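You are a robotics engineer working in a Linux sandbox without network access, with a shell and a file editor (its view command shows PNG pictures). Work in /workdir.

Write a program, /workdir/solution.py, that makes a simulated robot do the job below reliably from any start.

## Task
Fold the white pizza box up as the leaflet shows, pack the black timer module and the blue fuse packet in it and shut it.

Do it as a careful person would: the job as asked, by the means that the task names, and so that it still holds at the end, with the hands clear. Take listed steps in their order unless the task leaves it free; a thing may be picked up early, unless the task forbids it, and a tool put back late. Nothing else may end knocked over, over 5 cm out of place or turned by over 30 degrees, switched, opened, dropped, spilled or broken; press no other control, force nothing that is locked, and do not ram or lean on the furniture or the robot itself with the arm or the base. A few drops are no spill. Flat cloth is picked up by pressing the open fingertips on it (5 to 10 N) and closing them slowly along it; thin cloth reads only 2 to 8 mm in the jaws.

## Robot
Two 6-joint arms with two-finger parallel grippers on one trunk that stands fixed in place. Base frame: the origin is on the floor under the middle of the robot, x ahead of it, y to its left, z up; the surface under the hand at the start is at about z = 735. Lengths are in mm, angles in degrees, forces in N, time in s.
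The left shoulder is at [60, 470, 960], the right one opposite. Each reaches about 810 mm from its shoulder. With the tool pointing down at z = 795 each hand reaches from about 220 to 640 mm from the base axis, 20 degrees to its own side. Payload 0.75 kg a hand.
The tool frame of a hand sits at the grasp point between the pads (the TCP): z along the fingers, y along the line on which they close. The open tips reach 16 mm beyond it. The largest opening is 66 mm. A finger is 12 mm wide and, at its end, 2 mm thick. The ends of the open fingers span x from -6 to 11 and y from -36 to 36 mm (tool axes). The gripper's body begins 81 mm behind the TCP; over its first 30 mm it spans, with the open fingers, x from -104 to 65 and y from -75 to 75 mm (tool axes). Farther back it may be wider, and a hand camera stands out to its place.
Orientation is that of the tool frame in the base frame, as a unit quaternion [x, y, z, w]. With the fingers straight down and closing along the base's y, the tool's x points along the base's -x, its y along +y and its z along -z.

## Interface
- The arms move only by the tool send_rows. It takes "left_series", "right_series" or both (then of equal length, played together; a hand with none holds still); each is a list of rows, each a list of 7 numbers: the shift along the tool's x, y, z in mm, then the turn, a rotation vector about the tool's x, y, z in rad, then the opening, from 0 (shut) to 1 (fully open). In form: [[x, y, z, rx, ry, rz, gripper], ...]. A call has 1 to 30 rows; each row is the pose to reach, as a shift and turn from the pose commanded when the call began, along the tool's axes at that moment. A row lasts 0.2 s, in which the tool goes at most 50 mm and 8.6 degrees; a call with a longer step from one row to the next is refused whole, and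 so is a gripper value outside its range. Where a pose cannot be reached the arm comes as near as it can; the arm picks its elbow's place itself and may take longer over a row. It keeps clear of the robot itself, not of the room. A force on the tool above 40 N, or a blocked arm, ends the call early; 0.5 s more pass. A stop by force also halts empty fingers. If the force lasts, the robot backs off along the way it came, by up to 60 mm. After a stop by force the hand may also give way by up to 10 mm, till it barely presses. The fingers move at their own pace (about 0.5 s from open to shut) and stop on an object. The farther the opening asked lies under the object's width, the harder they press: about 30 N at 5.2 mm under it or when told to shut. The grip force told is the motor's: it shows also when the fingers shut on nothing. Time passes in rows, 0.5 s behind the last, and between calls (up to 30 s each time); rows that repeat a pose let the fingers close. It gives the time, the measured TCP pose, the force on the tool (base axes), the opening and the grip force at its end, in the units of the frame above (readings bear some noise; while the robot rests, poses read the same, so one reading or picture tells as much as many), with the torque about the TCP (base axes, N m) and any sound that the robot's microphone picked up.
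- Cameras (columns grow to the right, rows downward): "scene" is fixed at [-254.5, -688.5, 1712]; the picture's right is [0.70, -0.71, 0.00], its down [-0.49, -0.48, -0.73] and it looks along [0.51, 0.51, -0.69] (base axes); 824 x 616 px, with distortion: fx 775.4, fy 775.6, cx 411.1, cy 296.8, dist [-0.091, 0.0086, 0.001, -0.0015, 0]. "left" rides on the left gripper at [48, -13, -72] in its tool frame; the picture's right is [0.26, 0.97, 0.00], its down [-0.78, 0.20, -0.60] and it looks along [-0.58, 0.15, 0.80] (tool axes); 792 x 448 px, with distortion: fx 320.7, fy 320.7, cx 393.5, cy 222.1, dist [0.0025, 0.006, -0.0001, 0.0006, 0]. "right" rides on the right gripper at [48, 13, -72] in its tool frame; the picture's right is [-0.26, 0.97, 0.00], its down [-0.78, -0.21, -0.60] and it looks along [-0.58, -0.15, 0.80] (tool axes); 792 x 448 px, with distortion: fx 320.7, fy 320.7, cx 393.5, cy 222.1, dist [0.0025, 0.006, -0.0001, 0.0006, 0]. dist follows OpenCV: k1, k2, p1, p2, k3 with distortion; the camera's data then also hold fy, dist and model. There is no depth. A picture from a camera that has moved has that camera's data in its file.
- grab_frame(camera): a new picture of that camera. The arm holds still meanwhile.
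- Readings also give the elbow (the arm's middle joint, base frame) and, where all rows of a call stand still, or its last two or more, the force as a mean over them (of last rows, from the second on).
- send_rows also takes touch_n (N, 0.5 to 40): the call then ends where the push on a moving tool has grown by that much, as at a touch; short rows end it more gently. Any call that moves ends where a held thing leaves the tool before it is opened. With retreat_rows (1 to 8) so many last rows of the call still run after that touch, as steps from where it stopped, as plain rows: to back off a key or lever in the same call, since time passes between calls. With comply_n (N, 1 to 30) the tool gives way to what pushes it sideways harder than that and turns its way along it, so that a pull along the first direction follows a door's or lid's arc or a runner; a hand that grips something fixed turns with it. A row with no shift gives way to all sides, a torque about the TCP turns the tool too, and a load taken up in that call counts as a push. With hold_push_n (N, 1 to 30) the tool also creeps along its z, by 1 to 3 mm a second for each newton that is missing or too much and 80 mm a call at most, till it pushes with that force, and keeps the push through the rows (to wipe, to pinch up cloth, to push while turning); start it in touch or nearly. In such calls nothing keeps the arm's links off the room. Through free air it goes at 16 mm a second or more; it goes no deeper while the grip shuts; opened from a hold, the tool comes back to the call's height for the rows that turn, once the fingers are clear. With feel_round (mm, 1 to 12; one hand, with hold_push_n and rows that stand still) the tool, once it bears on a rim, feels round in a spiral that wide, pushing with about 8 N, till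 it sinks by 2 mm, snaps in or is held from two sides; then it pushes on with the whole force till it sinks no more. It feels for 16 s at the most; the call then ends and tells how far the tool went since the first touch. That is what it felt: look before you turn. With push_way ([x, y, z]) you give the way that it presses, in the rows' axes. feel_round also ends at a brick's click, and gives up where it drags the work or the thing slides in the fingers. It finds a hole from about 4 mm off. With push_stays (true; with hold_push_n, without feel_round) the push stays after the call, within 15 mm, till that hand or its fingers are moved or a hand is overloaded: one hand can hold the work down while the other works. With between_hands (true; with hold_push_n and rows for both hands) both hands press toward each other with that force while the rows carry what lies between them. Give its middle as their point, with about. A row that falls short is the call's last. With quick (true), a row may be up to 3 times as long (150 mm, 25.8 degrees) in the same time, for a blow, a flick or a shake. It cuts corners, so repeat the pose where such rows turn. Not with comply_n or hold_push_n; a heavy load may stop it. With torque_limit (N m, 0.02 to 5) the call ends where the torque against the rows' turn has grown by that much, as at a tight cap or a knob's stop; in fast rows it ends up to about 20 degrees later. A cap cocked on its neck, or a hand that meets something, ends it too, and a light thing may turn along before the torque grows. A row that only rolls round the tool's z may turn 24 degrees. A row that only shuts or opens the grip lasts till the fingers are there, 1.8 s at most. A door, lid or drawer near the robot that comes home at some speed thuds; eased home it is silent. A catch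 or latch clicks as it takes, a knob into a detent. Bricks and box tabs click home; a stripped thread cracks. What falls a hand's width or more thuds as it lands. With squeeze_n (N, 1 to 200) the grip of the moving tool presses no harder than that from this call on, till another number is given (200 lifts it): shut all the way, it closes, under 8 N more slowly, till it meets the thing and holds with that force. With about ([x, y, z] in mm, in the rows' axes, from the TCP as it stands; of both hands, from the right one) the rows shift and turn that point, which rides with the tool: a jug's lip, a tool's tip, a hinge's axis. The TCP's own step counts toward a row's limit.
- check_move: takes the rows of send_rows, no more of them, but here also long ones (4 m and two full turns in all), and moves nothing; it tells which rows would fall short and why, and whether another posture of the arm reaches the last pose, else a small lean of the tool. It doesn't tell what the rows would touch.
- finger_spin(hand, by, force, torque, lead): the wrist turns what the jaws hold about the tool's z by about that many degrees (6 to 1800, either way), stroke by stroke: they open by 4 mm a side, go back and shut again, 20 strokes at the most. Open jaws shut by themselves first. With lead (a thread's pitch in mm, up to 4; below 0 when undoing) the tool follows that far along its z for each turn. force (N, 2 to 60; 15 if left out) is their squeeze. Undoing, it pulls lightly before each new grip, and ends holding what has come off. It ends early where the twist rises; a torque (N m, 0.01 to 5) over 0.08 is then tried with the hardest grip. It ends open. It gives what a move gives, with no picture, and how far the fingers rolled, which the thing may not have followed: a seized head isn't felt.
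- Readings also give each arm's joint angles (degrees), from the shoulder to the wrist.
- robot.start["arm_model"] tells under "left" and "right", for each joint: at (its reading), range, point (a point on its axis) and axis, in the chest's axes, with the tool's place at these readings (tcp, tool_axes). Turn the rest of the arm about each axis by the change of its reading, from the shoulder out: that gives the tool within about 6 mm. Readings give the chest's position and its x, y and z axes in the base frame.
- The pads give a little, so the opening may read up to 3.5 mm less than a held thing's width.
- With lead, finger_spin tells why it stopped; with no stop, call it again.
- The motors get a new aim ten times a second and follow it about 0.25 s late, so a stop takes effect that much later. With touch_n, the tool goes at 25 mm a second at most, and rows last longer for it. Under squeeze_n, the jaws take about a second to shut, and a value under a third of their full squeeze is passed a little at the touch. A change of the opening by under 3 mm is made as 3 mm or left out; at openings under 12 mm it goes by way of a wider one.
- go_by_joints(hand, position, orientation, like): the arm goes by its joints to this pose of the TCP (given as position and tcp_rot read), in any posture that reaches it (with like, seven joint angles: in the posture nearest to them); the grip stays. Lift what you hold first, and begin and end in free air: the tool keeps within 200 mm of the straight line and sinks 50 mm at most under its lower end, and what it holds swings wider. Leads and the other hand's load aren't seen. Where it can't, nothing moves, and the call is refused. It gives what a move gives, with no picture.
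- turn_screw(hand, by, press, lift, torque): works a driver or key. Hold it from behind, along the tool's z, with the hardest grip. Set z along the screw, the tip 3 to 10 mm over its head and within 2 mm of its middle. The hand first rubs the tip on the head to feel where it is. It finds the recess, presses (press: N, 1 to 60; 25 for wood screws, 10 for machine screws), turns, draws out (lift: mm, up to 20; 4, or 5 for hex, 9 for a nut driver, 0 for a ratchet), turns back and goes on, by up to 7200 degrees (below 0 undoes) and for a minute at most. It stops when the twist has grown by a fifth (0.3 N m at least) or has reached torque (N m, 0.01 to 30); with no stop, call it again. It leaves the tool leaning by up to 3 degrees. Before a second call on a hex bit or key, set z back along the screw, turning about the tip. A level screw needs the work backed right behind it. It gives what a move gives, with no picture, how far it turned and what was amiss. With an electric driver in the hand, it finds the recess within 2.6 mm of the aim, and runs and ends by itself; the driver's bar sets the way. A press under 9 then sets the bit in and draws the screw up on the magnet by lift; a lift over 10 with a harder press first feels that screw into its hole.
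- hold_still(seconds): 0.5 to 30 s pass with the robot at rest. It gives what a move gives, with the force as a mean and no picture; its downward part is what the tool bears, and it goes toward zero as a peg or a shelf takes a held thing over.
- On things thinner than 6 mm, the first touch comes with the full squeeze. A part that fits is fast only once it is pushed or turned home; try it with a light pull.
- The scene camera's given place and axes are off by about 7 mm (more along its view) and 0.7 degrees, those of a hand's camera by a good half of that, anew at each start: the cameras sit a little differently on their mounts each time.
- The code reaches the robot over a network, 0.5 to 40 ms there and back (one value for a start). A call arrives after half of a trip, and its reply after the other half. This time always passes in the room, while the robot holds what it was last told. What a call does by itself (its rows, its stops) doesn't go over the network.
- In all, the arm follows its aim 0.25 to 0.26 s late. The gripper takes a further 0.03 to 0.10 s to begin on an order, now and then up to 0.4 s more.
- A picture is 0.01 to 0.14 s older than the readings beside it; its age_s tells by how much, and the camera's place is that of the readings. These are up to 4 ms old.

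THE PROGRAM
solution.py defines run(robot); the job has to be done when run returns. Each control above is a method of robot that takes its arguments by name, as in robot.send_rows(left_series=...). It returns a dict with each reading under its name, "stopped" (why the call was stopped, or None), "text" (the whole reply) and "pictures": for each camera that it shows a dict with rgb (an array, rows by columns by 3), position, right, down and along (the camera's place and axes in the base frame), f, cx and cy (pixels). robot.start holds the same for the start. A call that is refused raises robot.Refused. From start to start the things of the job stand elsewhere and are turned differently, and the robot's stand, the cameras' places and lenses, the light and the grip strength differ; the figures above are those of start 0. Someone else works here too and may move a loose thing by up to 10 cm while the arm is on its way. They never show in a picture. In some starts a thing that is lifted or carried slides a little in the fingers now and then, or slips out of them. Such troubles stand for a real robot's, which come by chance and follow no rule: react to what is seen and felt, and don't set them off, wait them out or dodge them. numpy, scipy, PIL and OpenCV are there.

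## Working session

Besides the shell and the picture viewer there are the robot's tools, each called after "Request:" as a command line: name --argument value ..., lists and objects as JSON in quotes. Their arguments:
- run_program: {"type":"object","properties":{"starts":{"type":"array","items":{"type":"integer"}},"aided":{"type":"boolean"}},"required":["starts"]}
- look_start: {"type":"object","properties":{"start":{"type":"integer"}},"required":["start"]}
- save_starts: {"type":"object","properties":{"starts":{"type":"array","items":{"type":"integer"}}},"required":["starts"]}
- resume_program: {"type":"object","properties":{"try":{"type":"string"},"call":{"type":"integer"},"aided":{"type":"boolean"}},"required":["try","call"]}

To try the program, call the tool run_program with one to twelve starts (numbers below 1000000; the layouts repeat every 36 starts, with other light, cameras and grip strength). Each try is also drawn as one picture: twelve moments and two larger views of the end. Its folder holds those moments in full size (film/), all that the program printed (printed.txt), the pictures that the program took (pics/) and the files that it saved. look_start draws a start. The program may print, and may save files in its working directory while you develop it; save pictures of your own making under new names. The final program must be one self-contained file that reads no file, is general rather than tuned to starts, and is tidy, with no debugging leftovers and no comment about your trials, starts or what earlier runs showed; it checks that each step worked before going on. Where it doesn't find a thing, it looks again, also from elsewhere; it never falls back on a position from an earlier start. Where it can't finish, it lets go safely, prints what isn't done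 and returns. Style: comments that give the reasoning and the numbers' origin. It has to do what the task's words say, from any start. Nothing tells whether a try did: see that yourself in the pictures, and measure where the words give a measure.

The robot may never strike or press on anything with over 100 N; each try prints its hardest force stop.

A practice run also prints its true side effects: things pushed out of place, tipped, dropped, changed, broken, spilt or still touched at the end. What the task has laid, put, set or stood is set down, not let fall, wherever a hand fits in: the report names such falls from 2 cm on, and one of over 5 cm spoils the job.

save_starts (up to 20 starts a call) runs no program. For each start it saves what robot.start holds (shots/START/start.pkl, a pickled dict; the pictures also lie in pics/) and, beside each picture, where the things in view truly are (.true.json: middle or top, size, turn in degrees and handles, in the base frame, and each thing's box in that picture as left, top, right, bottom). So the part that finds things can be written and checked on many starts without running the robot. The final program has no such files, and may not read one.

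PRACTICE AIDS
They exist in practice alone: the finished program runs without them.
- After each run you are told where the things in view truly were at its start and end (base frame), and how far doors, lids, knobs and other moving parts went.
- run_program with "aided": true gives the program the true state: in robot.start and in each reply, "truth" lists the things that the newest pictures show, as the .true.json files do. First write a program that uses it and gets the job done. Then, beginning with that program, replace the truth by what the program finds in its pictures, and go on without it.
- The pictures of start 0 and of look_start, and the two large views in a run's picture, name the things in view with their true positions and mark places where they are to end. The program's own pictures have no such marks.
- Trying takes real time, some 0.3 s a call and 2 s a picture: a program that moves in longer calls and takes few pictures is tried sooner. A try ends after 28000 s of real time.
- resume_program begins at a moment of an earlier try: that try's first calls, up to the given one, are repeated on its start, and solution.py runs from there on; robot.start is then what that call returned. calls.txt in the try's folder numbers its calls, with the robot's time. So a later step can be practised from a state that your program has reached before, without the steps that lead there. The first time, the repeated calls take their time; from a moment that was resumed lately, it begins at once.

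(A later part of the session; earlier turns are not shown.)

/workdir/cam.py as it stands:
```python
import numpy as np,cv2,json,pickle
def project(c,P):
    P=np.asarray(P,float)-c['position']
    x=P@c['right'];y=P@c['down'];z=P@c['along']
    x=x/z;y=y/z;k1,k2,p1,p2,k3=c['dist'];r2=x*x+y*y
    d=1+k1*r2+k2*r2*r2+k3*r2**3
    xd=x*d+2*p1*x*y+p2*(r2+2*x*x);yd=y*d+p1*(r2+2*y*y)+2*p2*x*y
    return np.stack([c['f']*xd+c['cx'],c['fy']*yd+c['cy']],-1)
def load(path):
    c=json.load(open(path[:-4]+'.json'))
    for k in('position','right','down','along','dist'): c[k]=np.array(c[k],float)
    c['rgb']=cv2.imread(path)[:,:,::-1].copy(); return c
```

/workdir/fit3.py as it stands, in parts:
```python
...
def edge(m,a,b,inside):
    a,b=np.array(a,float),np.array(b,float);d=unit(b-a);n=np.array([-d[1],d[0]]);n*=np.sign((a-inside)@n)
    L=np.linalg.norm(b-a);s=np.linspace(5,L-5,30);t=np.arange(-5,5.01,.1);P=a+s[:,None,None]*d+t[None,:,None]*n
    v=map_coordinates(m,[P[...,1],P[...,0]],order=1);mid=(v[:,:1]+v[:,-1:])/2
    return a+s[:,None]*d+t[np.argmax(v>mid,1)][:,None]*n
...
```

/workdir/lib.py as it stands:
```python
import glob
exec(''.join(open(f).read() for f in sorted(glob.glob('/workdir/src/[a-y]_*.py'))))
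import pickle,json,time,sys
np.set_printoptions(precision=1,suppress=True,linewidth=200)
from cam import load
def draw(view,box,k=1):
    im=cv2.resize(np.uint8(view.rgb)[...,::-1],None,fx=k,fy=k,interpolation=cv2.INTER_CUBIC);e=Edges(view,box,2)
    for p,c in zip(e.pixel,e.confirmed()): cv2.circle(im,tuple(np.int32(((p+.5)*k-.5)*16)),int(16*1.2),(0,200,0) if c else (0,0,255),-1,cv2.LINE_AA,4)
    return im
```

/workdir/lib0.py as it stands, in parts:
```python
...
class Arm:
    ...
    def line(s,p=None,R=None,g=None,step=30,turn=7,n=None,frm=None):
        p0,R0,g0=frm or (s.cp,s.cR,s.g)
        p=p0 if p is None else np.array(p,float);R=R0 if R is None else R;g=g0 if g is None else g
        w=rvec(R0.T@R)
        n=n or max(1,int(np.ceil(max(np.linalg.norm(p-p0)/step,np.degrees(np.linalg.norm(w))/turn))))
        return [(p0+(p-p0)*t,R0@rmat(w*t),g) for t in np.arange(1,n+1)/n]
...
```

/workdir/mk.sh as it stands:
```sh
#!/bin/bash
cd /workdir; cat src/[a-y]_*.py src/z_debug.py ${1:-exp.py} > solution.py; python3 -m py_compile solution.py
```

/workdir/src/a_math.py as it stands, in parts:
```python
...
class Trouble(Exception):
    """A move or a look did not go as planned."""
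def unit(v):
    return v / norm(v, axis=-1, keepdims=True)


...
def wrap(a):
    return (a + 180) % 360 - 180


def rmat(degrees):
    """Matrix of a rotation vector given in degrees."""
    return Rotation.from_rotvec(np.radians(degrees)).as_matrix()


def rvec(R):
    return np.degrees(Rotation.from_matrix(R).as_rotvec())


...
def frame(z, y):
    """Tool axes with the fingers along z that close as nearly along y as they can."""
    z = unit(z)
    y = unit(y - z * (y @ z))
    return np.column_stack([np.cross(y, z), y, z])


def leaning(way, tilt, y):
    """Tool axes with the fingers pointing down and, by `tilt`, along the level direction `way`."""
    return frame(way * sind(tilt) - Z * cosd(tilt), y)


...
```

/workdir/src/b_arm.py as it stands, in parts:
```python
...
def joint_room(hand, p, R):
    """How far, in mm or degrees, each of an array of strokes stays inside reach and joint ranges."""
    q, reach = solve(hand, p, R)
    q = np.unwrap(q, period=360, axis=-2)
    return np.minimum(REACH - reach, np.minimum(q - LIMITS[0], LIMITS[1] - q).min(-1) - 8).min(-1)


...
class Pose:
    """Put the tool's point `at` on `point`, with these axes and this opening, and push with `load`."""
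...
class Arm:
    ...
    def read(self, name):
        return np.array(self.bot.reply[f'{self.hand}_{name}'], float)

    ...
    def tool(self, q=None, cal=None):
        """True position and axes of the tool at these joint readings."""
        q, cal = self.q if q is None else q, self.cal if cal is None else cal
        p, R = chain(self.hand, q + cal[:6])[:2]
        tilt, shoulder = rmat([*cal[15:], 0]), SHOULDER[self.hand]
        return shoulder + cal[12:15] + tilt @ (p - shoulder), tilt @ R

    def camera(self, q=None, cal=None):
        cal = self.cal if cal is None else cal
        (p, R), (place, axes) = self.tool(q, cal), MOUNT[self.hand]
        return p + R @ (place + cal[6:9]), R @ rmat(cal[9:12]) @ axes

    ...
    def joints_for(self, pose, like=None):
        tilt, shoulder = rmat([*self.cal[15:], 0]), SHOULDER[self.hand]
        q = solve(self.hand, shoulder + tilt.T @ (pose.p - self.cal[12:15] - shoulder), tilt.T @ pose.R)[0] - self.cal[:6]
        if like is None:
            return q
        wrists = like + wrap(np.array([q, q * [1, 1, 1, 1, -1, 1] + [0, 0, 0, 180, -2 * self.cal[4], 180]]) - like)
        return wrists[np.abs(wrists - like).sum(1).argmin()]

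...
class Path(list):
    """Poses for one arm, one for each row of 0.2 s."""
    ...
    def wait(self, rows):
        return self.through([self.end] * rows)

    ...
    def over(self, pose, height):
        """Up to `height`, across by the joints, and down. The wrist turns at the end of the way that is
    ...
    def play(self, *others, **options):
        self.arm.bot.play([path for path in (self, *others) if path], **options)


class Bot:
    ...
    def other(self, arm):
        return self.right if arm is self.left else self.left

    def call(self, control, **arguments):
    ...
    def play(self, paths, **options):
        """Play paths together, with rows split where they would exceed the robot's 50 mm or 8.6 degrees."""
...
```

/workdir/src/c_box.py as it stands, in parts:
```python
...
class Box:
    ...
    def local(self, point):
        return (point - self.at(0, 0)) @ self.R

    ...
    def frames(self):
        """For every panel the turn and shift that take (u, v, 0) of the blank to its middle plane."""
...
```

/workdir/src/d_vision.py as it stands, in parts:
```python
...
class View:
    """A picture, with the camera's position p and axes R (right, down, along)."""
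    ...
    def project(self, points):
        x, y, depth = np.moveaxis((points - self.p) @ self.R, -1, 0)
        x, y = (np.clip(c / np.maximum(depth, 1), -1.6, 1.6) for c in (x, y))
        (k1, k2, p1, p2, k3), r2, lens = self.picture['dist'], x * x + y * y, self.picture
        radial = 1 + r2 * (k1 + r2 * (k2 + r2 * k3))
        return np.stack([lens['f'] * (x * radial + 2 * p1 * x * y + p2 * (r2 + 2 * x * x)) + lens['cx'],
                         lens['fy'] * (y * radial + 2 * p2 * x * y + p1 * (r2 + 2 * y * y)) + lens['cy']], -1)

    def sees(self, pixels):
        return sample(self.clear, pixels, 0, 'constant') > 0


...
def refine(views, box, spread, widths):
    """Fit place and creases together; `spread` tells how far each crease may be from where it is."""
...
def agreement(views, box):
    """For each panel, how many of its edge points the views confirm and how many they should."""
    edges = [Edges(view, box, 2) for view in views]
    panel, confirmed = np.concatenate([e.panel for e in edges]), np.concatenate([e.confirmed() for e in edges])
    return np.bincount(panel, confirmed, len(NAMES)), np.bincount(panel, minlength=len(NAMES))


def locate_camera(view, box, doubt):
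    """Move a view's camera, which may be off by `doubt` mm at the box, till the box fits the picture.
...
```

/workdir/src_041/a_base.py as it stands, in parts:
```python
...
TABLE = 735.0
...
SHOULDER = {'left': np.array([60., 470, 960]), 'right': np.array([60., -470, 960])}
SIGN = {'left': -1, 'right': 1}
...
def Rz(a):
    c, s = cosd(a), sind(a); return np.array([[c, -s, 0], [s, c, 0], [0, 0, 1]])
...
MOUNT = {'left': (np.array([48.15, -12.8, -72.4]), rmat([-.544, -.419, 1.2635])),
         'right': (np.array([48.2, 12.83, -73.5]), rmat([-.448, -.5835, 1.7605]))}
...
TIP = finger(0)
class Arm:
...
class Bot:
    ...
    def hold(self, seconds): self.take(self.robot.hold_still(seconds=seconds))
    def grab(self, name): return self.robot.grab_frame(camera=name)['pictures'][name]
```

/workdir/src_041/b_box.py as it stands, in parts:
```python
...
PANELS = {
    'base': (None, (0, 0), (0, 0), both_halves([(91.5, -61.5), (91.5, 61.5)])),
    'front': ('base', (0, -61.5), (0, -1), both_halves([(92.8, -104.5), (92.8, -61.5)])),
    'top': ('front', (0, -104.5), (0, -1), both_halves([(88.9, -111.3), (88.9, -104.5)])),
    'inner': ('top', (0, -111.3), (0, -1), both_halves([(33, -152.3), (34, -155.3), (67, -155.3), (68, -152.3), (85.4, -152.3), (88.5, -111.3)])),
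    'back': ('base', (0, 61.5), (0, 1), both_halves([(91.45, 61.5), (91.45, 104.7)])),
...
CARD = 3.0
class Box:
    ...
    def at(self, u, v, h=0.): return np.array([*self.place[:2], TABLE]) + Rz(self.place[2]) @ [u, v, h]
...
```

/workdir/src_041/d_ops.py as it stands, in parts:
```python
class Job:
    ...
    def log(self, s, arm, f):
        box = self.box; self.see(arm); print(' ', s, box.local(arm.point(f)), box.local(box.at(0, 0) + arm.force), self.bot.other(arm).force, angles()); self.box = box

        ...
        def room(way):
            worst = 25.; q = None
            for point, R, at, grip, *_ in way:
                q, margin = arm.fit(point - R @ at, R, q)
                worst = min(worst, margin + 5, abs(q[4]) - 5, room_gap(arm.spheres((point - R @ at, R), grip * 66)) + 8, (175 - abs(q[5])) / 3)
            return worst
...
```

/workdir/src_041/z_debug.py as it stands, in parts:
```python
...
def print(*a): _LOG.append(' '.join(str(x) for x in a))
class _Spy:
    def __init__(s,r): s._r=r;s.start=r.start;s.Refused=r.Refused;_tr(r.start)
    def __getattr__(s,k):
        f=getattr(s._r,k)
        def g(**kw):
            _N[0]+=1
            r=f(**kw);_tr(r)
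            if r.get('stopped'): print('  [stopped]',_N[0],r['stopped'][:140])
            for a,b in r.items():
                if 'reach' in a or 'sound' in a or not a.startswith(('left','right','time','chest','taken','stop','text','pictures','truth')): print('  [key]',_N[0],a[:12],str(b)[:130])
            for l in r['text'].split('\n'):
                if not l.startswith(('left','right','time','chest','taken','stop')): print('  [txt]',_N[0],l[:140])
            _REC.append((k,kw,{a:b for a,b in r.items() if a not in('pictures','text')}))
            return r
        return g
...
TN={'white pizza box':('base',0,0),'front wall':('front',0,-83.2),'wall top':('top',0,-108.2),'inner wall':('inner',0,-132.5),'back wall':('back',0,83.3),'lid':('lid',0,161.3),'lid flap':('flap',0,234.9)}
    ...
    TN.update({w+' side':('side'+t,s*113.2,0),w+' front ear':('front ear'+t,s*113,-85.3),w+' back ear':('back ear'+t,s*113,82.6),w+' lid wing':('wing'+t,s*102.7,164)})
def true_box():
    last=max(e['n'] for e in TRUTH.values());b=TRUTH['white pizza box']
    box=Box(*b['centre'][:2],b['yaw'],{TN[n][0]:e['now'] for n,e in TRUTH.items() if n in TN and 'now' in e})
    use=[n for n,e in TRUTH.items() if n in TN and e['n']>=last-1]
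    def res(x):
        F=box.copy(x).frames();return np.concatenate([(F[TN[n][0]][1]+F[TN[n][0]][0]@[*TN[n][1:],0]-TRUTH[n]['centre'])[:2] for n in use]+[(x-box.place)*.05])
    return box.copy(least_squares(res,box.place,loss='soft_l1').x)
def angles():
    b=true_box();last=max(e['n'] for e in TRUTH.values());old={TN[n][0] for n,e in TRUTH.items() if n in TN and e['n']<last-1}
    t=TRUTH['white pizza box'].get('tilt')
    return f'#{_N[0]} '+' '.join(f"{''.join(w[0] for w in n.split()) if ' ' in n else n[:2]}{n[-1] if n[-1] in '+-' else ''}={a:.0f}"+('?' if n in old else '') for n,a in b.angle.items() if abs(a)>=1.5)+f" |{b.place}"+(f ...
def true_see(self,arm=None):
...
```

```bash
cd /workdir && cat > src/e_room.py <<'E'


# ---------------------------------------------------------------- the table and what is on it
CELL = 4.
MAP_X, MAP_Y = np.arange(100, 900, CELL), np.arange(-560, 560, CELL)
MAP = np.stack(np.meshgrid(MAP_X, MAP_Y, indexing='ij'), -1)
TRUNK_X, TRUNK_Z = 180., 838.    # front and top of the robot's own trunk


def from_above(view, height, cells=MAP):
    """The colours that a view shows on a level plane, and where it shows that plane steeply enough."""
    points = np.insert(cells, 2, TABLE + height, axis=-1)
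    pixels = view.project(points)
    colour = cv2.remap(cv2.GaussianBlur(view.rgb, (0, 0), 1), np.float32(pixels), None, cv2.INTER_LINEAR)
    inside = ((pixels > 0) & (pixels < view.rgb.shape[1::-1])).all(-1) & (unit(view.p - points)[..., 2] > .4)
    return colour, inside & ((points - view.p) @ view.R[:, 2] > 0), view.sees(pixels)


def footprint(box, shape=MAP.shape[:2], corner=MAP[0, 0]):
    """Map of the cells under a box."""
    cells = np.zeros(shape, np.uint8)
    for name, R, t in zip(NAMES, *box.frames()):
        outline = ((t + np.array(PANELS[name][3]) @ R[:, :2].T)[:, :2] - corner) / CELL
        cv2.fillPoly(cells, [np.int32(outline[:, ::-1] * 16)], 1, shift=4)
    return cells


def grown(cells, by):
    return distance_transform_edt(cells == 0) * CELL <= by


def outline_matches(view, box):
    """Likely places of a box anywhere on the table, best first: white inside its outline, not around it."""
    colour, inside, clear = from_above(view, CARD)
    least = colour.min(2)
    white = np.float32(np.clip((least / np.percentile(least[inside], 97) - .76) * 8, -1, 1) * inside * clear)
    found = []
    for yaw in range(-180, 180, 4):
        shape = footprint(box.but(place=(0, 0, yaw)), (151, 151), -75 * CELL)
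        ring = grown(shape, 28) & (shape == 0)
        score = cv2.filter2D(white, -1, np.float32(shape / shape.sum() - ring / ring.sum()), borderType=cv2.BORDER_CONSTANT)
        found.append((score.max(), *MAP.reshape(-1, 2)[score.argmax()], yaw))
    best = []
    for _, *place in sorted(found, reverse=True):
        if all(abs(wrap(place[2] - other.place[2])) > 40 for other in best):
            best.append(box.but(place=place))
    return best[:3]


class Room:
    """Where the table begins and what stands on it, from calibrated views of the flat blank."""

    def __init__(self, views, box):
        blank = grown(footprint(box), 8)
        ring = grown(blank, 24) & ~blank
        seen, mat, wood, green = np.zeros((4, *blank.shape))
        for view in views:
            colour, inside, clear = from_above(view, 0)
            colour, clear = np.log(colour + 8), inside & clear
            if (ring & clear).sum() > 100:
                # Tints are taken against the mat beside the blank, which cancels the camera's colour cast.
                r, g, b = np.moveaxis(colour - np.median(colour[ring & clear], 0), -1, 0)
                seen += clear
                mat += clear & (np.abs(r - b) < .11) & (np.abs(2 * g - r - b) < .11) & (g < .3)
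                wood += clear & (r - b > .35) & (r > g) & (r - b < .9)
                green += clear & (2 * g - r - b > .2) & (g > r)
        mat, wood, green = (votes > seen * .5 for votes in (mat, wood, green))
        mat = cv2.morphologyEx(np.uint8(mat), cv2.MORPH_OPEN, np.ones((3, 3), np.uint8)) > 0
        labels = cv2.connectedComponents(np.uint8(mat | blank))[1]
        mat &= labels == labels[blank][0]
        # The mat begins a centimetre behind the table's edge; the blank hides some of that line.
        first = mat.argmax(0)
        usable = mat.any(0) & ~blank[first - 2, np.arange(len(first))] & (seen[first - 2, np.arange(len(first))] > 0)
        if usable.sum() < 20:
            raise Trouble('the edge of the table was not seen')
        self.line = least_squares(lambda c: np.polyval(c, MAP_Y[usable]) - MAP_X[first[usable]],
                                  [0, np.percentile(MAP_X[first[usable]], 30)], loss='cauchy', f_scale=3).x
        taken = ~(mat | wood | blank) & (seen > 0) & (self.on_table(MAP) > 20)
        taken = cv2.morphologyEx(np.uint8(taken), cv2.MORPH_OPEN, np.ones((5, 5), np.uint8)) > 0
        self.board = np.median(MAP[green & taken], 0) if (green & taken).sum() > 50 else None
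        low = np.zeros_like(taken) if self.board is None else norm(MAP - self.board, axis=-1) < 190
        self.to_any, self.to_tall = (distance_transform_edt(~cells) * CELL for cells in (taken, taken & ~low))

    def on_table(self, points):
        """How far points lie behind the table's front edge."""
        return points[..., 0] - np.polyval(self.line, points[..., 1])

    def look_up(self, distances, points):
        cell = np.clip((points[..., :2] - MAP[0, 0]) / CELL + .5, 0, np.array(distances.shape) - 1).astype(int)
        return distances[cell[..., 0], cell[..., 1]]

    def card_room(self, points):
        """How far points of the card keep from other things and from the robot."""
        return np.minimum(self.look_up(self.to_any, points), points[..., 0] - TRUNK_X).min(-1)

    def hand_room(self, centres, radii):
        """The same for the balls of a hand, which may pass over the board and its goods (26 mm high)."""
        low = np.maximum(self.look_up(self.to_any, centres), centres[..., 2] - TABLE - 26)
        return (np.minimum(np.minimum(low, self.look_up(self.to_tall, centres) + 15), trunk_room(centres)) - radii).min(-1)


def trunk_room(points):
    return np.hypot(np.maximum(points[..., 0] - TRUNK_X, 0), np.maximum(points[..., 2] - TRUNK_Z, 0))


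# ---------------------------------------------------------------- looking
def outward(arm, point):
    return unit((point - SHOULDER[arm.hand]) * [1, 1, 0])


def viewing(arm, target, R, distance):
    """The pose that shows a target in the strip of the picture that the fingers leave free."""
    place, axes = MOUNT[arm.hand]
    return Pose(target - distance * R @ axes @ unit(np.array([0, -.4, 1])), R, place, OPEN)


def reachable(arm, pose, margin=5):
    balls = pose.balls()
    return (joint_room(arm.hand, pose.p[None], pose.R[None]) > margin
            and (np.minimum(trunk_room(balls), balls[:, 2] - TABLE - 50) - balls[:, 3]).min() > 30)


class Eyes:
    """Keeps track of the box."""
    # Errors to expect in Arm.cal, from the robot's description.
    CAL_SPREAD = np.repeat([2.5, 4, .4, 5, .6], [6, 3, 3, 3, 2])

    def __init__(self, bot):
        self.bot, self.box, self.room = bot, Box(), None

    def view(self, camera):
        picture = self.bot.call('grab_frame', camera=camera)['pictures'][camera]
        return View(picture) if camera == 'scene' else View(picture, *getattr(self.bot, camera).camera())

    def aside(self, arm):
        point = np.array([300, -370 * SIGN[arm.hand], TABLE + 250])
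        return Path(arm).over(Pose(point, frame(-Z, Y), TIP, OPEN), 200)

    def look_pose(self, arm, turn=0.):
        """High over the arm's end of the box, with the free strip of the picture along the box."""
        s, box = -SIGN[arm.hand], self.box
        V = Rz(turn + np.clip(wrap(2 * box.place[2]) / 2, -50, 50)) @ Y
        target = box.at(0, 50) + V * 135 * s + np.cross(V, Z) * 40 * s
        poses = [viewing(arm, target, leaning(outward(arm, target), tilt, V) @ Rz(-15 * s), distance)
                 for tilt in (0, 10, 20, 30) for distance in (390, 330)]
        return next((pose for pose in poses if reachable(arm, pose)), poses[-1])

    def calibration_poses(self, arm, count):
        """Views of the blank that differ from each other as much as the joints allow."""
        poses = []
        for v, tilt, side, roll, distance in product((-20, 110), (0, 20, 42), (-60, 0, 60), range(-150, 151, 30), (220, 330)):
            target = self.box.at(0, v)
            out = outward(arm, target)
            pose = viewing(arm, target, leaning(Rz(side) @ out, tilt, np.cross(Z, out)) @ Rz(roll), distance)
            # The hand stays on the robot's side of the blank's far edge, where nothing can stand.
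            if reachable(arm, pose, 10) and pose.balls()[:, 0].max() < self.box.at(0, 50)[0] + 90 and pose.point[2] > target[2] + distance * .7:
                poses.append(pose)
        q = np.array([arm.joints_for(pose) for pose in poses]) * [3, 2, 2, 1, 1.5, .6]
        chosen = [int(norm(q - q.mean(0), axis=1).argmin())]
        while len(chosen) < count:
            chosen.append(int(cdist(q, q[chosen]).min(1).argmax()))
        return [poses[i] for i in sorted(chosen, key=lambda i: q[i, 5])]

    def shot(self, arm, doubt, boxes):
        """Take a picture and measure where its camera is, relative to the blank. None if nothing fits."""
        view = self.view(arm.hand)
        p, R = view.p, view.R
        for box in boxes(view):
            for tip in (0 * X, 4 * X, -4 * X, 4 * Y, -4 * Y):
                view.p, view.R = box.at(0, 50) + rmat(tip) @ (p - box.at(0, 50)), rmat(tip) @ R
                information = locate_camera(view, box, doubt)
                confirmed, expected = (n.sum() for n in agreement([view], box))
                if confirmed > max(50, .85 * expected):
                    # The arm itself repeats to about 0.3 mm and 0.1 degrees, however sharp the picture is.
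                    doubts = np.linalg.inv(information) * .25 + np.diag(np.repeat([.3, .1], 3) ** 2)
                    self.box = box
                    return dict(arm=arm, q=arm.q, view=view, p=box.local(view.p), R=box.R.T @ view.R,
                                weight=np.linalg.cholesky(np.linalg.inv(doubts)).T)

    def fit_arms(self, shots):
        """Find the arms' errors and the blank's place that explain the shots. Returns each shot's misfit."""
        arms = [arm for arm in self.bot.arms if any(shot['arm'] is arm for shot in shots)]

        def misfits(x):
            box, cals, out = Box(x[:3]), dict(zip(arms, x[3:].reshape(-1, 17))), []
            for shot in shots:
                p, R = shot['arm'].camera(shot['q'], cals[shot['arm']])
                out += [*shot['weight'] @ [*(p - box.at(*shot['p'])), *rvec(R @ shot['R'].T @ box.R.T)]]
            return np.concatenate([out, (x[:3] - self.box.place) / [25, 25, 3], *(c / self.CAL_SPREAD for c in cals.values())])
        fit = least_squares(misfits, np.concatenate([self.box.place, *(arm.cal for arm in arms)]), loss='soft_l1', f_scale=2, max_nfev=8)
        self.box = Box(fit.x[:3])
        for arm, cal in zip(arms, fit.x[3:].reshape(-1, 17)):
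            arm.cal = cal
            arm.goal = Pose(arm.point(), arm.tool()[1], TIP, arm.goal.width)
        return norm(fit.fun[:6 * len(shots)].reshape(-1, 6), axis=1)

    def calibrate(self):
        """Find the flat blank, calibrate both arms on it and map the table."""
        left, right = self.bot.arms
        for attempt in range(3):
            self.aside(left).play(self.aside(right))
            guesses, shots = outline_matches(self.view('scene'), Box()), []
            self.box = guesses[0] if attempt != 1 else Box((420, 40, 0))
            for arm in (left, right):
                own = []
                for pose in [self.look_pose(arm), *self.calibration_poses(arm, 9)]:
                    Path(arm).over(pose, 90).wait(1).play()
                    shot = self.shot(arm, 70 if len(own) < 2 else 30,
                                     lambda view: [self.box] + ([] if shots + own else guesses + outline_matches(view, Box())))
                    if shot:
                        own.append(shot)
                        self.fit_arms(own)
                self.aside(arm).play()
                shots += own
            # Shots that disagree mean that the blank was moved meanwhile.
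            misfit = self.fit_arms(shots) if shots else []
            print('misfit', np.round(misfit, 1), self.box.place)
            if all(sum(shot['arm'] is arm and m < 8 for shot, m in zip(shots, misfit)) >= 7 for arm in (left, right)):
                for shot in shots:
                    shot['view'].p, shot['view'].R = self.box.at(*shot['p']), self.box.R @ shot['R']
                self.room = Room([shot['view'] for shot in shots], self.box)
                return
        raise Trouble('the blank was not found')
E
python3 - <<'E'
exec(open('lib.py').read())
P=np.load('true_poses.npy');t=time.time()
for s in range(36):
    st=pickle.load(open(f'shots/{s}/start.pkl','rb'));m=outline_matches(View(st['pictures']['scene']),Box());e=m[0].place-P[s];e[2]=wrap(e[2]);print(s,e.round().astype(int),end=' | ')
print((time.time()-t)/36)
E
python3 - <<'E'
s=open('/workdir/src/z_debug.py').read()
s=s.replace("""    def __getattr__(s,k):
        f=getattr(s._r,k)""","""    def __getattr__(s,k):
        f=getattr(s._r,k)""")
i=s.index('def true_box');j=s.index('CAL={')
s=s[:i]+'''def true_box():
    last=max(e['n'] for e in TRUTH.values());b=TRUTH['white pizza box']
    box=Box((*b['centre'][:2],b['yaw']),{TN[n][0]:e['now'] for n,e in TRUTH.items() if n in TN and 'now' in e})
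    use=[n for n,e in TRUTH.items() if n in TN and e['n']>=last-1]
    def res(x):
        R,t=box.but(place=x).frames();return np.concatenate([(t[NAMES.index(TN[n][0])]+R[NAMES.index(TN[n][0])]@[*TN[n][1:],0]-TRUTH[n]['centre'])[:2] for n in use]+[(x-box.place)*.05])
    return box.but(place=least_squares(res,box.place,loss='soft_l1').x)
def short(n): return (''.join(w[0] for w in n.split()) if ' ' in n else n[:2])+(n[-1] if n[-1] in '+-' else '')
def angles(b=None):
    b=b or true_box();return f'#{_N[0]} '+' '.join(f"{short(n)}={a:.0f}" for n,a in b.angle.items() if abs(a)>=1.5)+f" |{b.place}"
'''+s[j:]
open('/workdir/src/z_debug.py','w').write(s)
E
cat > exp.py <<'E'
def main(robot):
    import time;t=time.time();bot=Bot(robot);E=Eyes(bot);E.calibrate();print('real',time.time()-t,'cpu',time.process_time(),bot.reply['time_s'])
    np.set_printoptions(precision=2);print(bot.left.cal);print(bot.right.cal);print(E.room.line,E.room.board,angles())
    pickle.dump(dict(cal=[a.cal for a in bot.arms],room=E.room.__dict__,place=E.box.place),open('state.pkl','wb'))
    Path(bot.left).over(E.look_pose(bot.left),90).play(Path(bot.right).over(E.look_pose(bot.right),90))
    vs=[E.view('left'),E.view('right')];b=refine(vs,E.box,{},(3,2,1.4));print(angles(b),[n.sum() for n in agreement(vs,b)])
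E
./mk.sh
```

```text
0 [-11  12  -8] | 1 [ -5  -5 -20] | 2 [0 8 8] | 3 [  8 -11  -4] | 4 [  1  -5 177] | 5 [-1 11  0] | 6 [ 10  -6 -35] | 7 [ -6 -14  16] | 8 [ 14 -19  -4] | 9 [  2 -10 -20] | 10 [-17 -38 -12] | 11 [ 12  11 -24] | 12 [  7  32 -20] | 13 [-5 -6 12] | 14 [-17  27  12] | 15 [-14 -10   0] | 16 [ -7  -4 -24] | 17 [5 2 0] | 18 [ -9  14 -24] | 19 [-9  0  0] | 20 [-10   2  16] | 21 [-1 18 31] | 22 [  2 -16 -12] | 23 [ 8 -5 -4] | 24 [ -3   4 -12] | 25 [29 22  4] | 26 [-8 22 24] | 27 [ 1 -2  4] | 28 [  1   0 165] | 29 [-11   6  -4] | 30 [ 6 -4 35] | 31 [ 16  13 -24] | 32 [-6 12 20] | 33 [-9 -3 -4] | 34 [ 1 -1 -4] | 35 [ 7 -4  4] | 0.37141139639748466
```

```bash
cd /workdir; ls; wc -l src/*.py src_041/*.py; cat mk.sh lg.sh; cat exp.py
```

```text
__pycache__
ana.py
cam.py
dry.py
exp.py
fit0.py
fit1.py
fit2.py
fit3.py
geo0.py
gv.py
idk.py
idk2.py
idk3.py
idk4.py
kin.py
lg.sh
lib.py
lib0.py
log.txt
mk.sh
mont.py
pics
rec.pkl
rec.py
runs
shots
solution.py
src
src_041
start0
tmp
top.py
true_poses.npy
   81 src/a_math.py
  318 src/b_arm.py
  112 src/c_box.py
  194 src/d_vision.py
  223 src/e_room.py
   44 src/z_debug.py
  224 src_041/a_base.py
   52 src_041/b_box.py
  270 src_041/d_ops.py
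   52 src_041/z_debug.py
 1570 total
#!/bin/bash
cd /workdir; cat src/[a-y]_*.py src/z_debug.py ${1:-exp.py} > solution.py; python3 -m py_compile solution.py
#!/bin/bash
cd /workdir; N=$(ls runs | tail -1 | cut -d_ -f1); for d in runs/${N}_*; do echo "== $d"; cut -c1-${1:-170} $d/log.txt; done
def main(robot):
    import time;t=time.time();bot=Bot(robot);E=Eyes(bot);E.calibrate();print('real',time.time()-t,'cpu',time.process_time(),bot.reply['time_s'])
    np.set_printoptions(precision=2);print(bot.left.cal);print(bot.right.cal);print(E.room.line,E.room.board,angles())
    pickle.dump(dict(cal=[a.cal for a in bot.arms],room=E.room.__dict__,place=E.box.place),open('state.pkl','wb'))
    Path(bot.left).over(E.look_pose(bot.left),90).play(Path(bot.right).over(E.look_pose(bot.right),90))
    vs=[E.view('left'),E.view('right')];b=refine(vs,E.box,{},(3,2,1.4));print(angles(b),[n.sum() for n in agreement(vs,b)])
```

```bash
cd /workdir; cat src/a_math.py src/b_arm.py
```

```text
"""Fold the pizza box as the leaflet shows, pack the timer and the fuse packet, and shut it.

The hand cameras are first calibrated, together with the arms, on the flat blank. From then on the
program repeats one cycle: look, fit a hinged model of the box to the pictures, take the first step
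of the leaflet that is still missing, slide the box to where both arms reach it, and do that step.
Lengths are in mm, angles in degrees, forces in N. The box's own axes are u (across), v (from the
front wall toward the lid) and h (up from the table).
"""
import re
from itertools import product

import cv2
import numpy as np
from scipy.ndimage import distance_transform_edt, map_coordinates, maximum_filter1d
from scipy.optimize import least_squares
from scipy.sparse import coo_matrix
from scipy.sparse.csgraph import dijkstra
from scipy.spatial.distance import cdist
from scipy.spatial.transform import Rotation

X, Y, Z = np.eye(3)
TABLE = 735.
norm = np.linalg.norm


class Trouble(Exception):
    """A move or a look did not go as planned."""


def unit(v):
    return v / norm(v, axis=-1, keepdims=True)


def sind(a):
    return np.sin(np.radians(a))


def cosd(a):
    return np.cos(np.radians(a))


def atand(y, x):
    return np.degrees(np.arctan2(y, x))


def wrap(a):
    return (a + 180) % 360 - 180


def rmat(degrees):
    """Matrix of a rotation vector given in degrees."""
    return Rotation.from_rotvec(np.radians(degrees)).as_matrix()


def rvec(R):
    return np.degrees(Rotation.from_matrix(R).as_rotvec())


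def Ry(a):
    return rmat(np.multiply.outer(a, Y))


def Rz(a):
    return rmat(np.multiply.outer(a, Z))


def frame(z, y):
    """Tool axes with the fingers along z that close as nearly along y as they can."""
    z = unit(z)
    y = unit(y - z * (y @ z))
    return np.column_stack([np.cross(y, z), y, z])


def leaning(way, tilt, y):
    """Tool axes with the fingers pointing down and, by `tilt`, along the level direction `way`."""
    return frame(way * sind(tilt) - Z * cosd(tilt), y)


def steps(start, end, size):
    """Evenly spaced values after `start` up to `end`, no more than `size` apart."""
    return np.linspace(start, end, int(abs(end - start) / size) + 2)[1:]


# ---------------------------------------------------------------- the arms
# Link lengths and joint ranges are those of robot.start["arm_model"]; its third joint is fixed.
SHOULDER = {'left': np.array([60., 470, 960]), 'right': np.array([60., -470, 960])}
SIGN = {'left': -1, 'right': 1}
UPPER_ARM, FOREARM, HAND = np.array([59.5, 0, 300]), 300., 200.
LIMITS = np.array([[-170, -100, 6, -170, 0, -170], [170, 68, 174, 170, 120, 170]])
REACH = 588.    # shoulder to wrist; nearer to the full 605 the arm can no longer press
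# The hand cameras' places and axes in the tool frame, as the pictures' own data give them.
MOUNT = {'left': (np.array([48.15, -12.8, -72.4]), rmat([-31.17, -24.01, 72.39])),
         'right': (np.array([48.2, 12.83, -73.5]), rmat([-25.67, -33.43, 100.87]))}
GIVE = np.array([.8, .25, .3, 1., .8, 3.])    # degrees that each joint yields per N m
OPEN = 66.


def finger(side, width=OPEN):
    """Middle of the end of a finger's inner face, in the tool frame."""
    return np.array([3.25, side * width / 2, 15.9])


TIP = finger(0)


def low_corner(R):
    """Where the shut fingertips, 10 by 3 mm at their end, touch a level surface."""
    corners = TIP + np.array([[x, y, 0] for x in (-5, 5) for y in (-1.5, 1.5)])
    height = corners @ R[2]
    return corners[height < height.min() + .2].mean(0)


def chain(hand, q):
    """Tool position and axes for six joint angles, and each joint's axis and a point on it."""
    s, shoulder = SIGN[hand], SHOULDER[hand]
    waist, lift, bend, roll, pitch, spin = rmat(np.array([s * Z, Y, Y, s * Z, Y, s * Z]) * q[:, None])
    elbow = shoulder + waist @ lift @ UPPER_ARM
    fore = waist @ lift @ bend
    wrist = elbow + FOREARM * fore[:, 2]
    R = fore @ roll @ pitch @ spin
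    axes = np.array([s * Z, waist[:, 1], waist[:, 1], s * fore[:, 2], (fore @ roll)[:, 1], s * R[:, 2]])
    return wrist + HAND * R[:, 2], R, axes, np.array([shoulder, shoulder, elbow, wrist, wrist, wrist])


def solve(hand, p, R):
    """Elbow-up joint angles for any array of tool poses, and the reach that each needs."""
    d = p - HAND * R[..., 2] - SHOULDER[hand]
    reach, upper, kink = norm(d, axis=-1), norm(UPPER_ARM), atand(UPPER_ARM[0], UPPER_ARM[2])
    span = np.clip(reach, 50, upper + FOREARM - .5)
    waist = atand(d[..., 1], d[..., 0])
    lift = atand(np.hypot(d[..., 0], d[..., 1]), d[..., 2]) - kink
    lift -= np.degrees(np.arccos((upper ** 2 + span ** 2 - FOREARM ** 2) / (2 * upper * span)))
    bend = 180 + kink - np.degrees(np.arccos((upper ** 2 + FOREARM ** 2 - span ** 2) / (2 * upper * FOREARM)))
    cw, sw, cp, sp = (f(a)[..., None] for a in (waist, lift + bend) for f in (cosd, sind))
    out = cw * R[..., 0, :] + sw * R[..., 1, :]
    mx, my, mz = cp * out - sp * R[..., 2, :], cw * R[..., 1, :] - sw * R[..., 0, :], sp * out + cp * R[..., 2, :]
    roll, spin = atand(my[..., 2], mx[..., 2]), atand(mz[..., 1], -mz[..., 0])
    pitch = np.degrees(np.arccos(np.clip(mz[..., 2], -1, 1)))
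    s = SIGN[hand]
    return np.stack([s * waist, lift, bend, s * roll, pitch, s * spin], -1), reach


def joint_room(hand, p, R):
    """How far, in mm or degrees, each of an array of strokes stays inside reach and joint ranges."""
    q, reach = solve(hand, p, R)
    q = np.unwrap(q, period=360, axis=-2)
    return np.minimum(REACH - reach, np.minimum(q - LIMITS[0], LIMITS[1] - q).min(-1) - 8).min(-1)


# Balls (x, y, z, radius; tool frame) that cover the gripper's rail, motor, camera and wrist,
# and one finger, whose y counts from its inner face.
BODY = np.array([(x, y, -93, 20) for x in (-17, 17) for y in (-58, -29, 0, 29, 58)] + [
    (-82, 0, -120, 30), (-45, 0, -130, 22), (50, 0, -77, 22), (0, 0, -130, 30), (0, 0, -168, 32), (0, 0, -200, 36)], float)
FINGER = np.array([(0, 17, -55, 24), (0, 11, -30, 16), (2, 6, -10, 10)], float)


def hand_balls(p, R, width):
    fingers = FINGER + [0, width / 2, 0, 0]
    balls = np.vstack([BODY, fingers, fingers * [1, -1, 1, 1]])
    balls[:, :3] = p + balls[:, :3] @ R.T
    return balls


def arm_balls(hand, p, R, width):
    elbow, wrist = chain(hand, solve(hand, p, R)[0])[3][2:4]
    return np.vstack([hand_balls(p, R, width), [[*(wrist + (elbow - wrist) * t), 36] for t in (.2, .4, .6)]])


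def gap(A, B):
    """Least distance between two sets of balls."""
    return (cdist(A[:, :3], B[:, :3]) - A[:, 3:] - B[:, 3]).min(initial=99)


class Pose:
    """Put the tool's point `at` on `point`, with these axes and this opening, and push with `load`."""

    def __init__(self, point, R, at=TIP, width=0., load=np.zeros(3)):
        self.point, self.R, self.at, self.width, self.load = point, R, at, width, load
        self.p = point - R @ at

    def but(self, shift=0., **changes):
        given = dict(point=self.point + shift, R=self.R, at=self.at, width=self.width, load=self.load)
        return Pose(**{**given, **changes})

    def slack(self, shift=0., **changes):
        return self.but(shift, load=np.zeros(3), **changes)

    def balls(self):
        return hand_balls(self.p, self.R, self.width)


class Arm:
    """One arm, commanded in true poses.

    The readings are off by fixed errors, held in `cal`: six joint offsets, the camera mount's shift
    and turn, and the shoulder's shift and tilt.
    """

    def __init__(self, bot, hand):
        self.bot, self.hand, self.cal = bot, hand, np.zeros(17)
        self.forget()

    def read(self, name):
        return np.array(self.bot.reply[f'{self.hand}_{name}'], float)

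    @property
    def q(self):
        return np.delete(self.read('joint angles'), 2)

    @property
    def width(self):
        return float(self.read('grip_width'))

    def tool(self, q=None, cal=None):
        """True position and axes of the tool at these joint readings."""
        q, cal = self.q if q is None else q, self.cal if cal is None else cal
        p, R = chain(self.hand, q + cal[:6])[:2]
        tilt, shoulder = rmat([*cal[15:], 0]), SHOULDER[self.hand]
        return shoulder + cal[12:15] + tilt @ (p - shoulder), tilt @ R

    def camera(self, q=None, cal=None):
        cal = self.cal if cal is None else cal
        (p, R), (place, axes) = self.tool(q, cal), MOUNT[self.hand]
        return p + R @ (place + cal[6:9]), R @ rmat(cal[9:12]) @ axes

    def point(self, at=TIP):
        p, R = self.tool()
        return p + R @ at

    def joints_for(self, pose, like=None):
        tilt, shoulder = rmat([*self.cal[15:], 0]), SHOULDER[self.hand]
        q = solve(self.hand, shoulder + tilt.T @ (pose.p - self.cal[12:15] - shoulder), tilt.T @ pose.R)[0] - self.cal[:6]
        if like is None:
            return q
        wrists = like + wrap(np.array([q, q * [1, 1, 1, 1, -1, 1] + [0, 0, 0, 180, -2 * self.cal[4], 180]]) - like)
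        return wrists[np.abs(wrists - like).sum(1).argmin()]

    def aim(self, q, pose):
        """Joint aims that bring the soft arm to q under its weight and load, and each joint's friction lag.

        The factors are degrees per metre of lever, fitted to the readings of moves through free air.
        """
        p, R, axes, points = chain(self.hand, q)

        def lever(x):
            return np.cross(axes, (x - points) / 1000)
        elbow, wrist, hand = (-lever(x)[:, 2] for x in (points[2], points[3], points[3] + R @ [-25, 0, 100]))
        sag = elbow * [0, 1.44, 0, 0, 0, 0] + wrist * [0, -.2, 1.05, 0, 0, 0] + hand * [0, 2, 1, 6.2, 3.3, 0]
        lag = np.array([.25, .18 + 1.15 * abs(hand[1]), .5, .16, .18, .33])
        return q - sag + GIVE * (lever(p + R @ pose.at) @ pose.load), lag

    def forget(self, width=None):
        """Take the arm's present pose as its goal."""
        self.goal = Pose(self.point(), self.tool()[1], TIP, self.width if width is None else width)
        self.last_aim = self.aim(self.q, self.goal)[0]
        self.heading, self.trim = np.zeros(6), np.zeros(6)
        self.sent = chain(self.hand, self.last_aim)[:2]

    def commands(self, poses):
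        """The poses to command, in the frame of the readings; each joint is led by its friction lag."""
        out, q = [(*self.sent, self.goal.width)], self.q
        for pose in poses:
            q = self.joints_for(pose, q)
            aim, lag = self.aim(q, pose)
            self.heading = np.clip(self.heading + (aim - self.last_aim) / .08, -1, 1)
            self.last_aim, self.goal = aim, pose
            out.append((*chain(self.hand, aim + lag * self.heading + self.trim)[:2], pose.width))
        return out

    def rows(self, commands):
        (p0, R0), self.sent = self.sent, commands[-1][:2]
        return [[*(R0.T @ (p - p0)).tolist(), *np.radians(rvec(R0.T @ R)).tolist(), float(np.clip(width / OPEN, 0, 1))]
                for p, R, width in commands]

    def settle(self):
        """Nudge the joints that friction has left short, till the point is within 1 mm of its goal."""
        for _ in range(3):
            if norm(self.point(self.goal.at) - self.goal.point) < 1:
                return
            error = self.joints_for(self.goal, self.q) - self.q
            off = np.abs(error) > .09
            self.trim += np.where(off & (np.sign(error) * self.heading > .9), np.clip(error, -.5, .5), 0)
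            self.heading = np.where(off, np.sign(error), self.heading)
            Path(self).wait(1).play()


class Path(list):
    """Poses for one arm, one for each row of 0.2 s."""

    def __init__(self, arm):
        super().__init__()
        self.arm = arm

    @property
    def end(self):
        return self[-1] if self else self.arm.goal

    def through(self, poses):
        self.extend(poses)
        return self

    def wait(self, rows):
        return self.through([self.end] * rows)

    def to(self, pose, rows=None):
        """Straight to a pose, by default at 25 mm and 5.5 degrees a row."""
        start = self.end
        a, turn = start.p + start.R @ pose.at, rvec(start.R.T @ pose.R)
        rows = rows or 1 + int(max(norm(pose.point - a) / 25, norm(turn) / 5.5))
        return self.through(Pose(a + (pose.point - a) * t, start.R @ rmat(turn * t), pose.at, pose.width,
                                 start.load + (pose.load - start.load) * t) for t in np.arange(1, rows + 1) / rows)

    def by(self, shift, rows=None, **changes):
        return self.to(self.end.slack(shift, **changes), rows)

    def relax(self):
        return self.by(0, 2)

    def over(self, pose, height):
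        """Up to `height`, across by the joints, and down. The wrist turns at the end of the way that is
        nearer to the arm's own side, where it has room."""
        arm = self.arm
        arm.trim[:] = 0
        a, b = (x.slack(Z * max(0, TABLE + height - (x.p + x.R @ TIP)[2])) for x in (self.end, pose))
        if a.p[2] > self.end.p[2] + 1:
            self.to(a)
        q0, q1 = arm.joints_for(a, arm.q), arm.joints_for(b)
        early = (a.p[1] - b.p[1]) * SIGN[arm.hand] < 0
        rows = 1 + int(max(norm(b.p - a.p) / 36, np.abs(q1 - q0)[3:].max() / 5.5))
        for t in np.arange(1, rows + 1) / rows:
            wrist = min(1, t / .75) if early else max(0, (t - .25) / .75)
            p, R = arm.tool(q0 + (q1 - q0) * np.repeat([t, wrist], 3))
            self.append(Pose(p + Z * max(0, a.p[2] + (b.p[2] - a.p[2]) * t - p[2]), R, np.zeros(3), pose.width))
        return self.to(pose.slack())

    def play(self, *others, **options):
        self.arm.bot.play([path for path in (self, *others) if path], **options)


class Bot:
    def __init__(self, robot):
        self.robot, self.reply, self.heard = robot, dict(robot.start), ''
        self.arms = self.left, self.right = Arm(self, 'left'), Arm(self, 'right')
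        self.restate()

    def other(self, arm):
        return self.right if arm is self.left else self.left

    def call(self, control, **arguments):
        try:
            reply = getattr(self.robot, control)(**arguments)
        except self.robot.Refused as refusal:
            raise Trouble(f'{control} was refused: {refusal}')
        self.reply.update(reply)
        self.heard += str(reply.get('heard', ''))
        return reply

    def hold(self, seconds):
        self.call('hold_still', seconds=seconds)

    def restate(self):
        """Rows count from the commanded pose, which is unknown at the start and after a stop, so set it anew."""
        for arm in self.arms:
            try:
                self.call('go_by_joints', hand=arm.hand, position=arm.sent[0].tolist(),
                          orientation=Rotation.from_matrix(arm.sent[1]).as_quat().tolist(),
                          like=np.insert(arm.q, 2, 0).tolist())
            except Trouble:
                arm.sent = arm.read('position'), Rotation.from_quat(arm.read('tcp_rot')).as_matrix()

    def play(self, paths, **options):
        """Play paths together, with rows split where they would exceed the robot's 50 mm or 8.6 degrees."""
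        length = max(map(len, paths), default=0)
        coarse = {path.arm: path.arm.commands(path.wait(length - len(path))) for path in paths}
        fine = {arm: [] for arm in coarse}
        for i in range(length):
            moves = {arm: (c[i + 1][0] - c[i][0], rvec(c[i][1].T @ c[i + 1][1])) for arm, c in coarse.items()}
            parts = 1 + int(max(max(norm(shift) / 46, norm(turn) / 8) for shift, turn in moves.values()))
            for arm, (shift, turn) in moves.items():
                (p, R, _), width = coarse[arm][i], coarse[arm][i + 1][2]
                fine[arm] += [(p + shift * t, R @ rmat(turn * t), width) for t in np.arange(1, parts + 1) / parts]
        done, length = 0, max(map(len, fine.values()), default=0)
        while done < length:
            series = {f'{arm.hand}_series': arm.rows(commands[done:done + 30]) for arm, commands in fine.items()}
            reply = self.call('send_rows', **series, **options)
            faults = [text for key, text in reply.items() if 'out of reach' in key or key == 'stopped' and text]
            if not faults:
                done += 30
            elif len(faults) == 1 and 'left the tool' in faults[0]:
                # Card that slides off a finger stops the call too; whatever matters is checked by the caller.
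                done += min(int(re.search(r'row (\d+)', faults[0])[1]), length - done)
                for arm, commands in fine.items():
                    arm.sent = commands[done - 1][:2]
                self.restate()
            else:
                for arm in self.arms:
                    arm.forget(arm.goal.width)
                self.restate()
                raise Trouble(faults[0])
```

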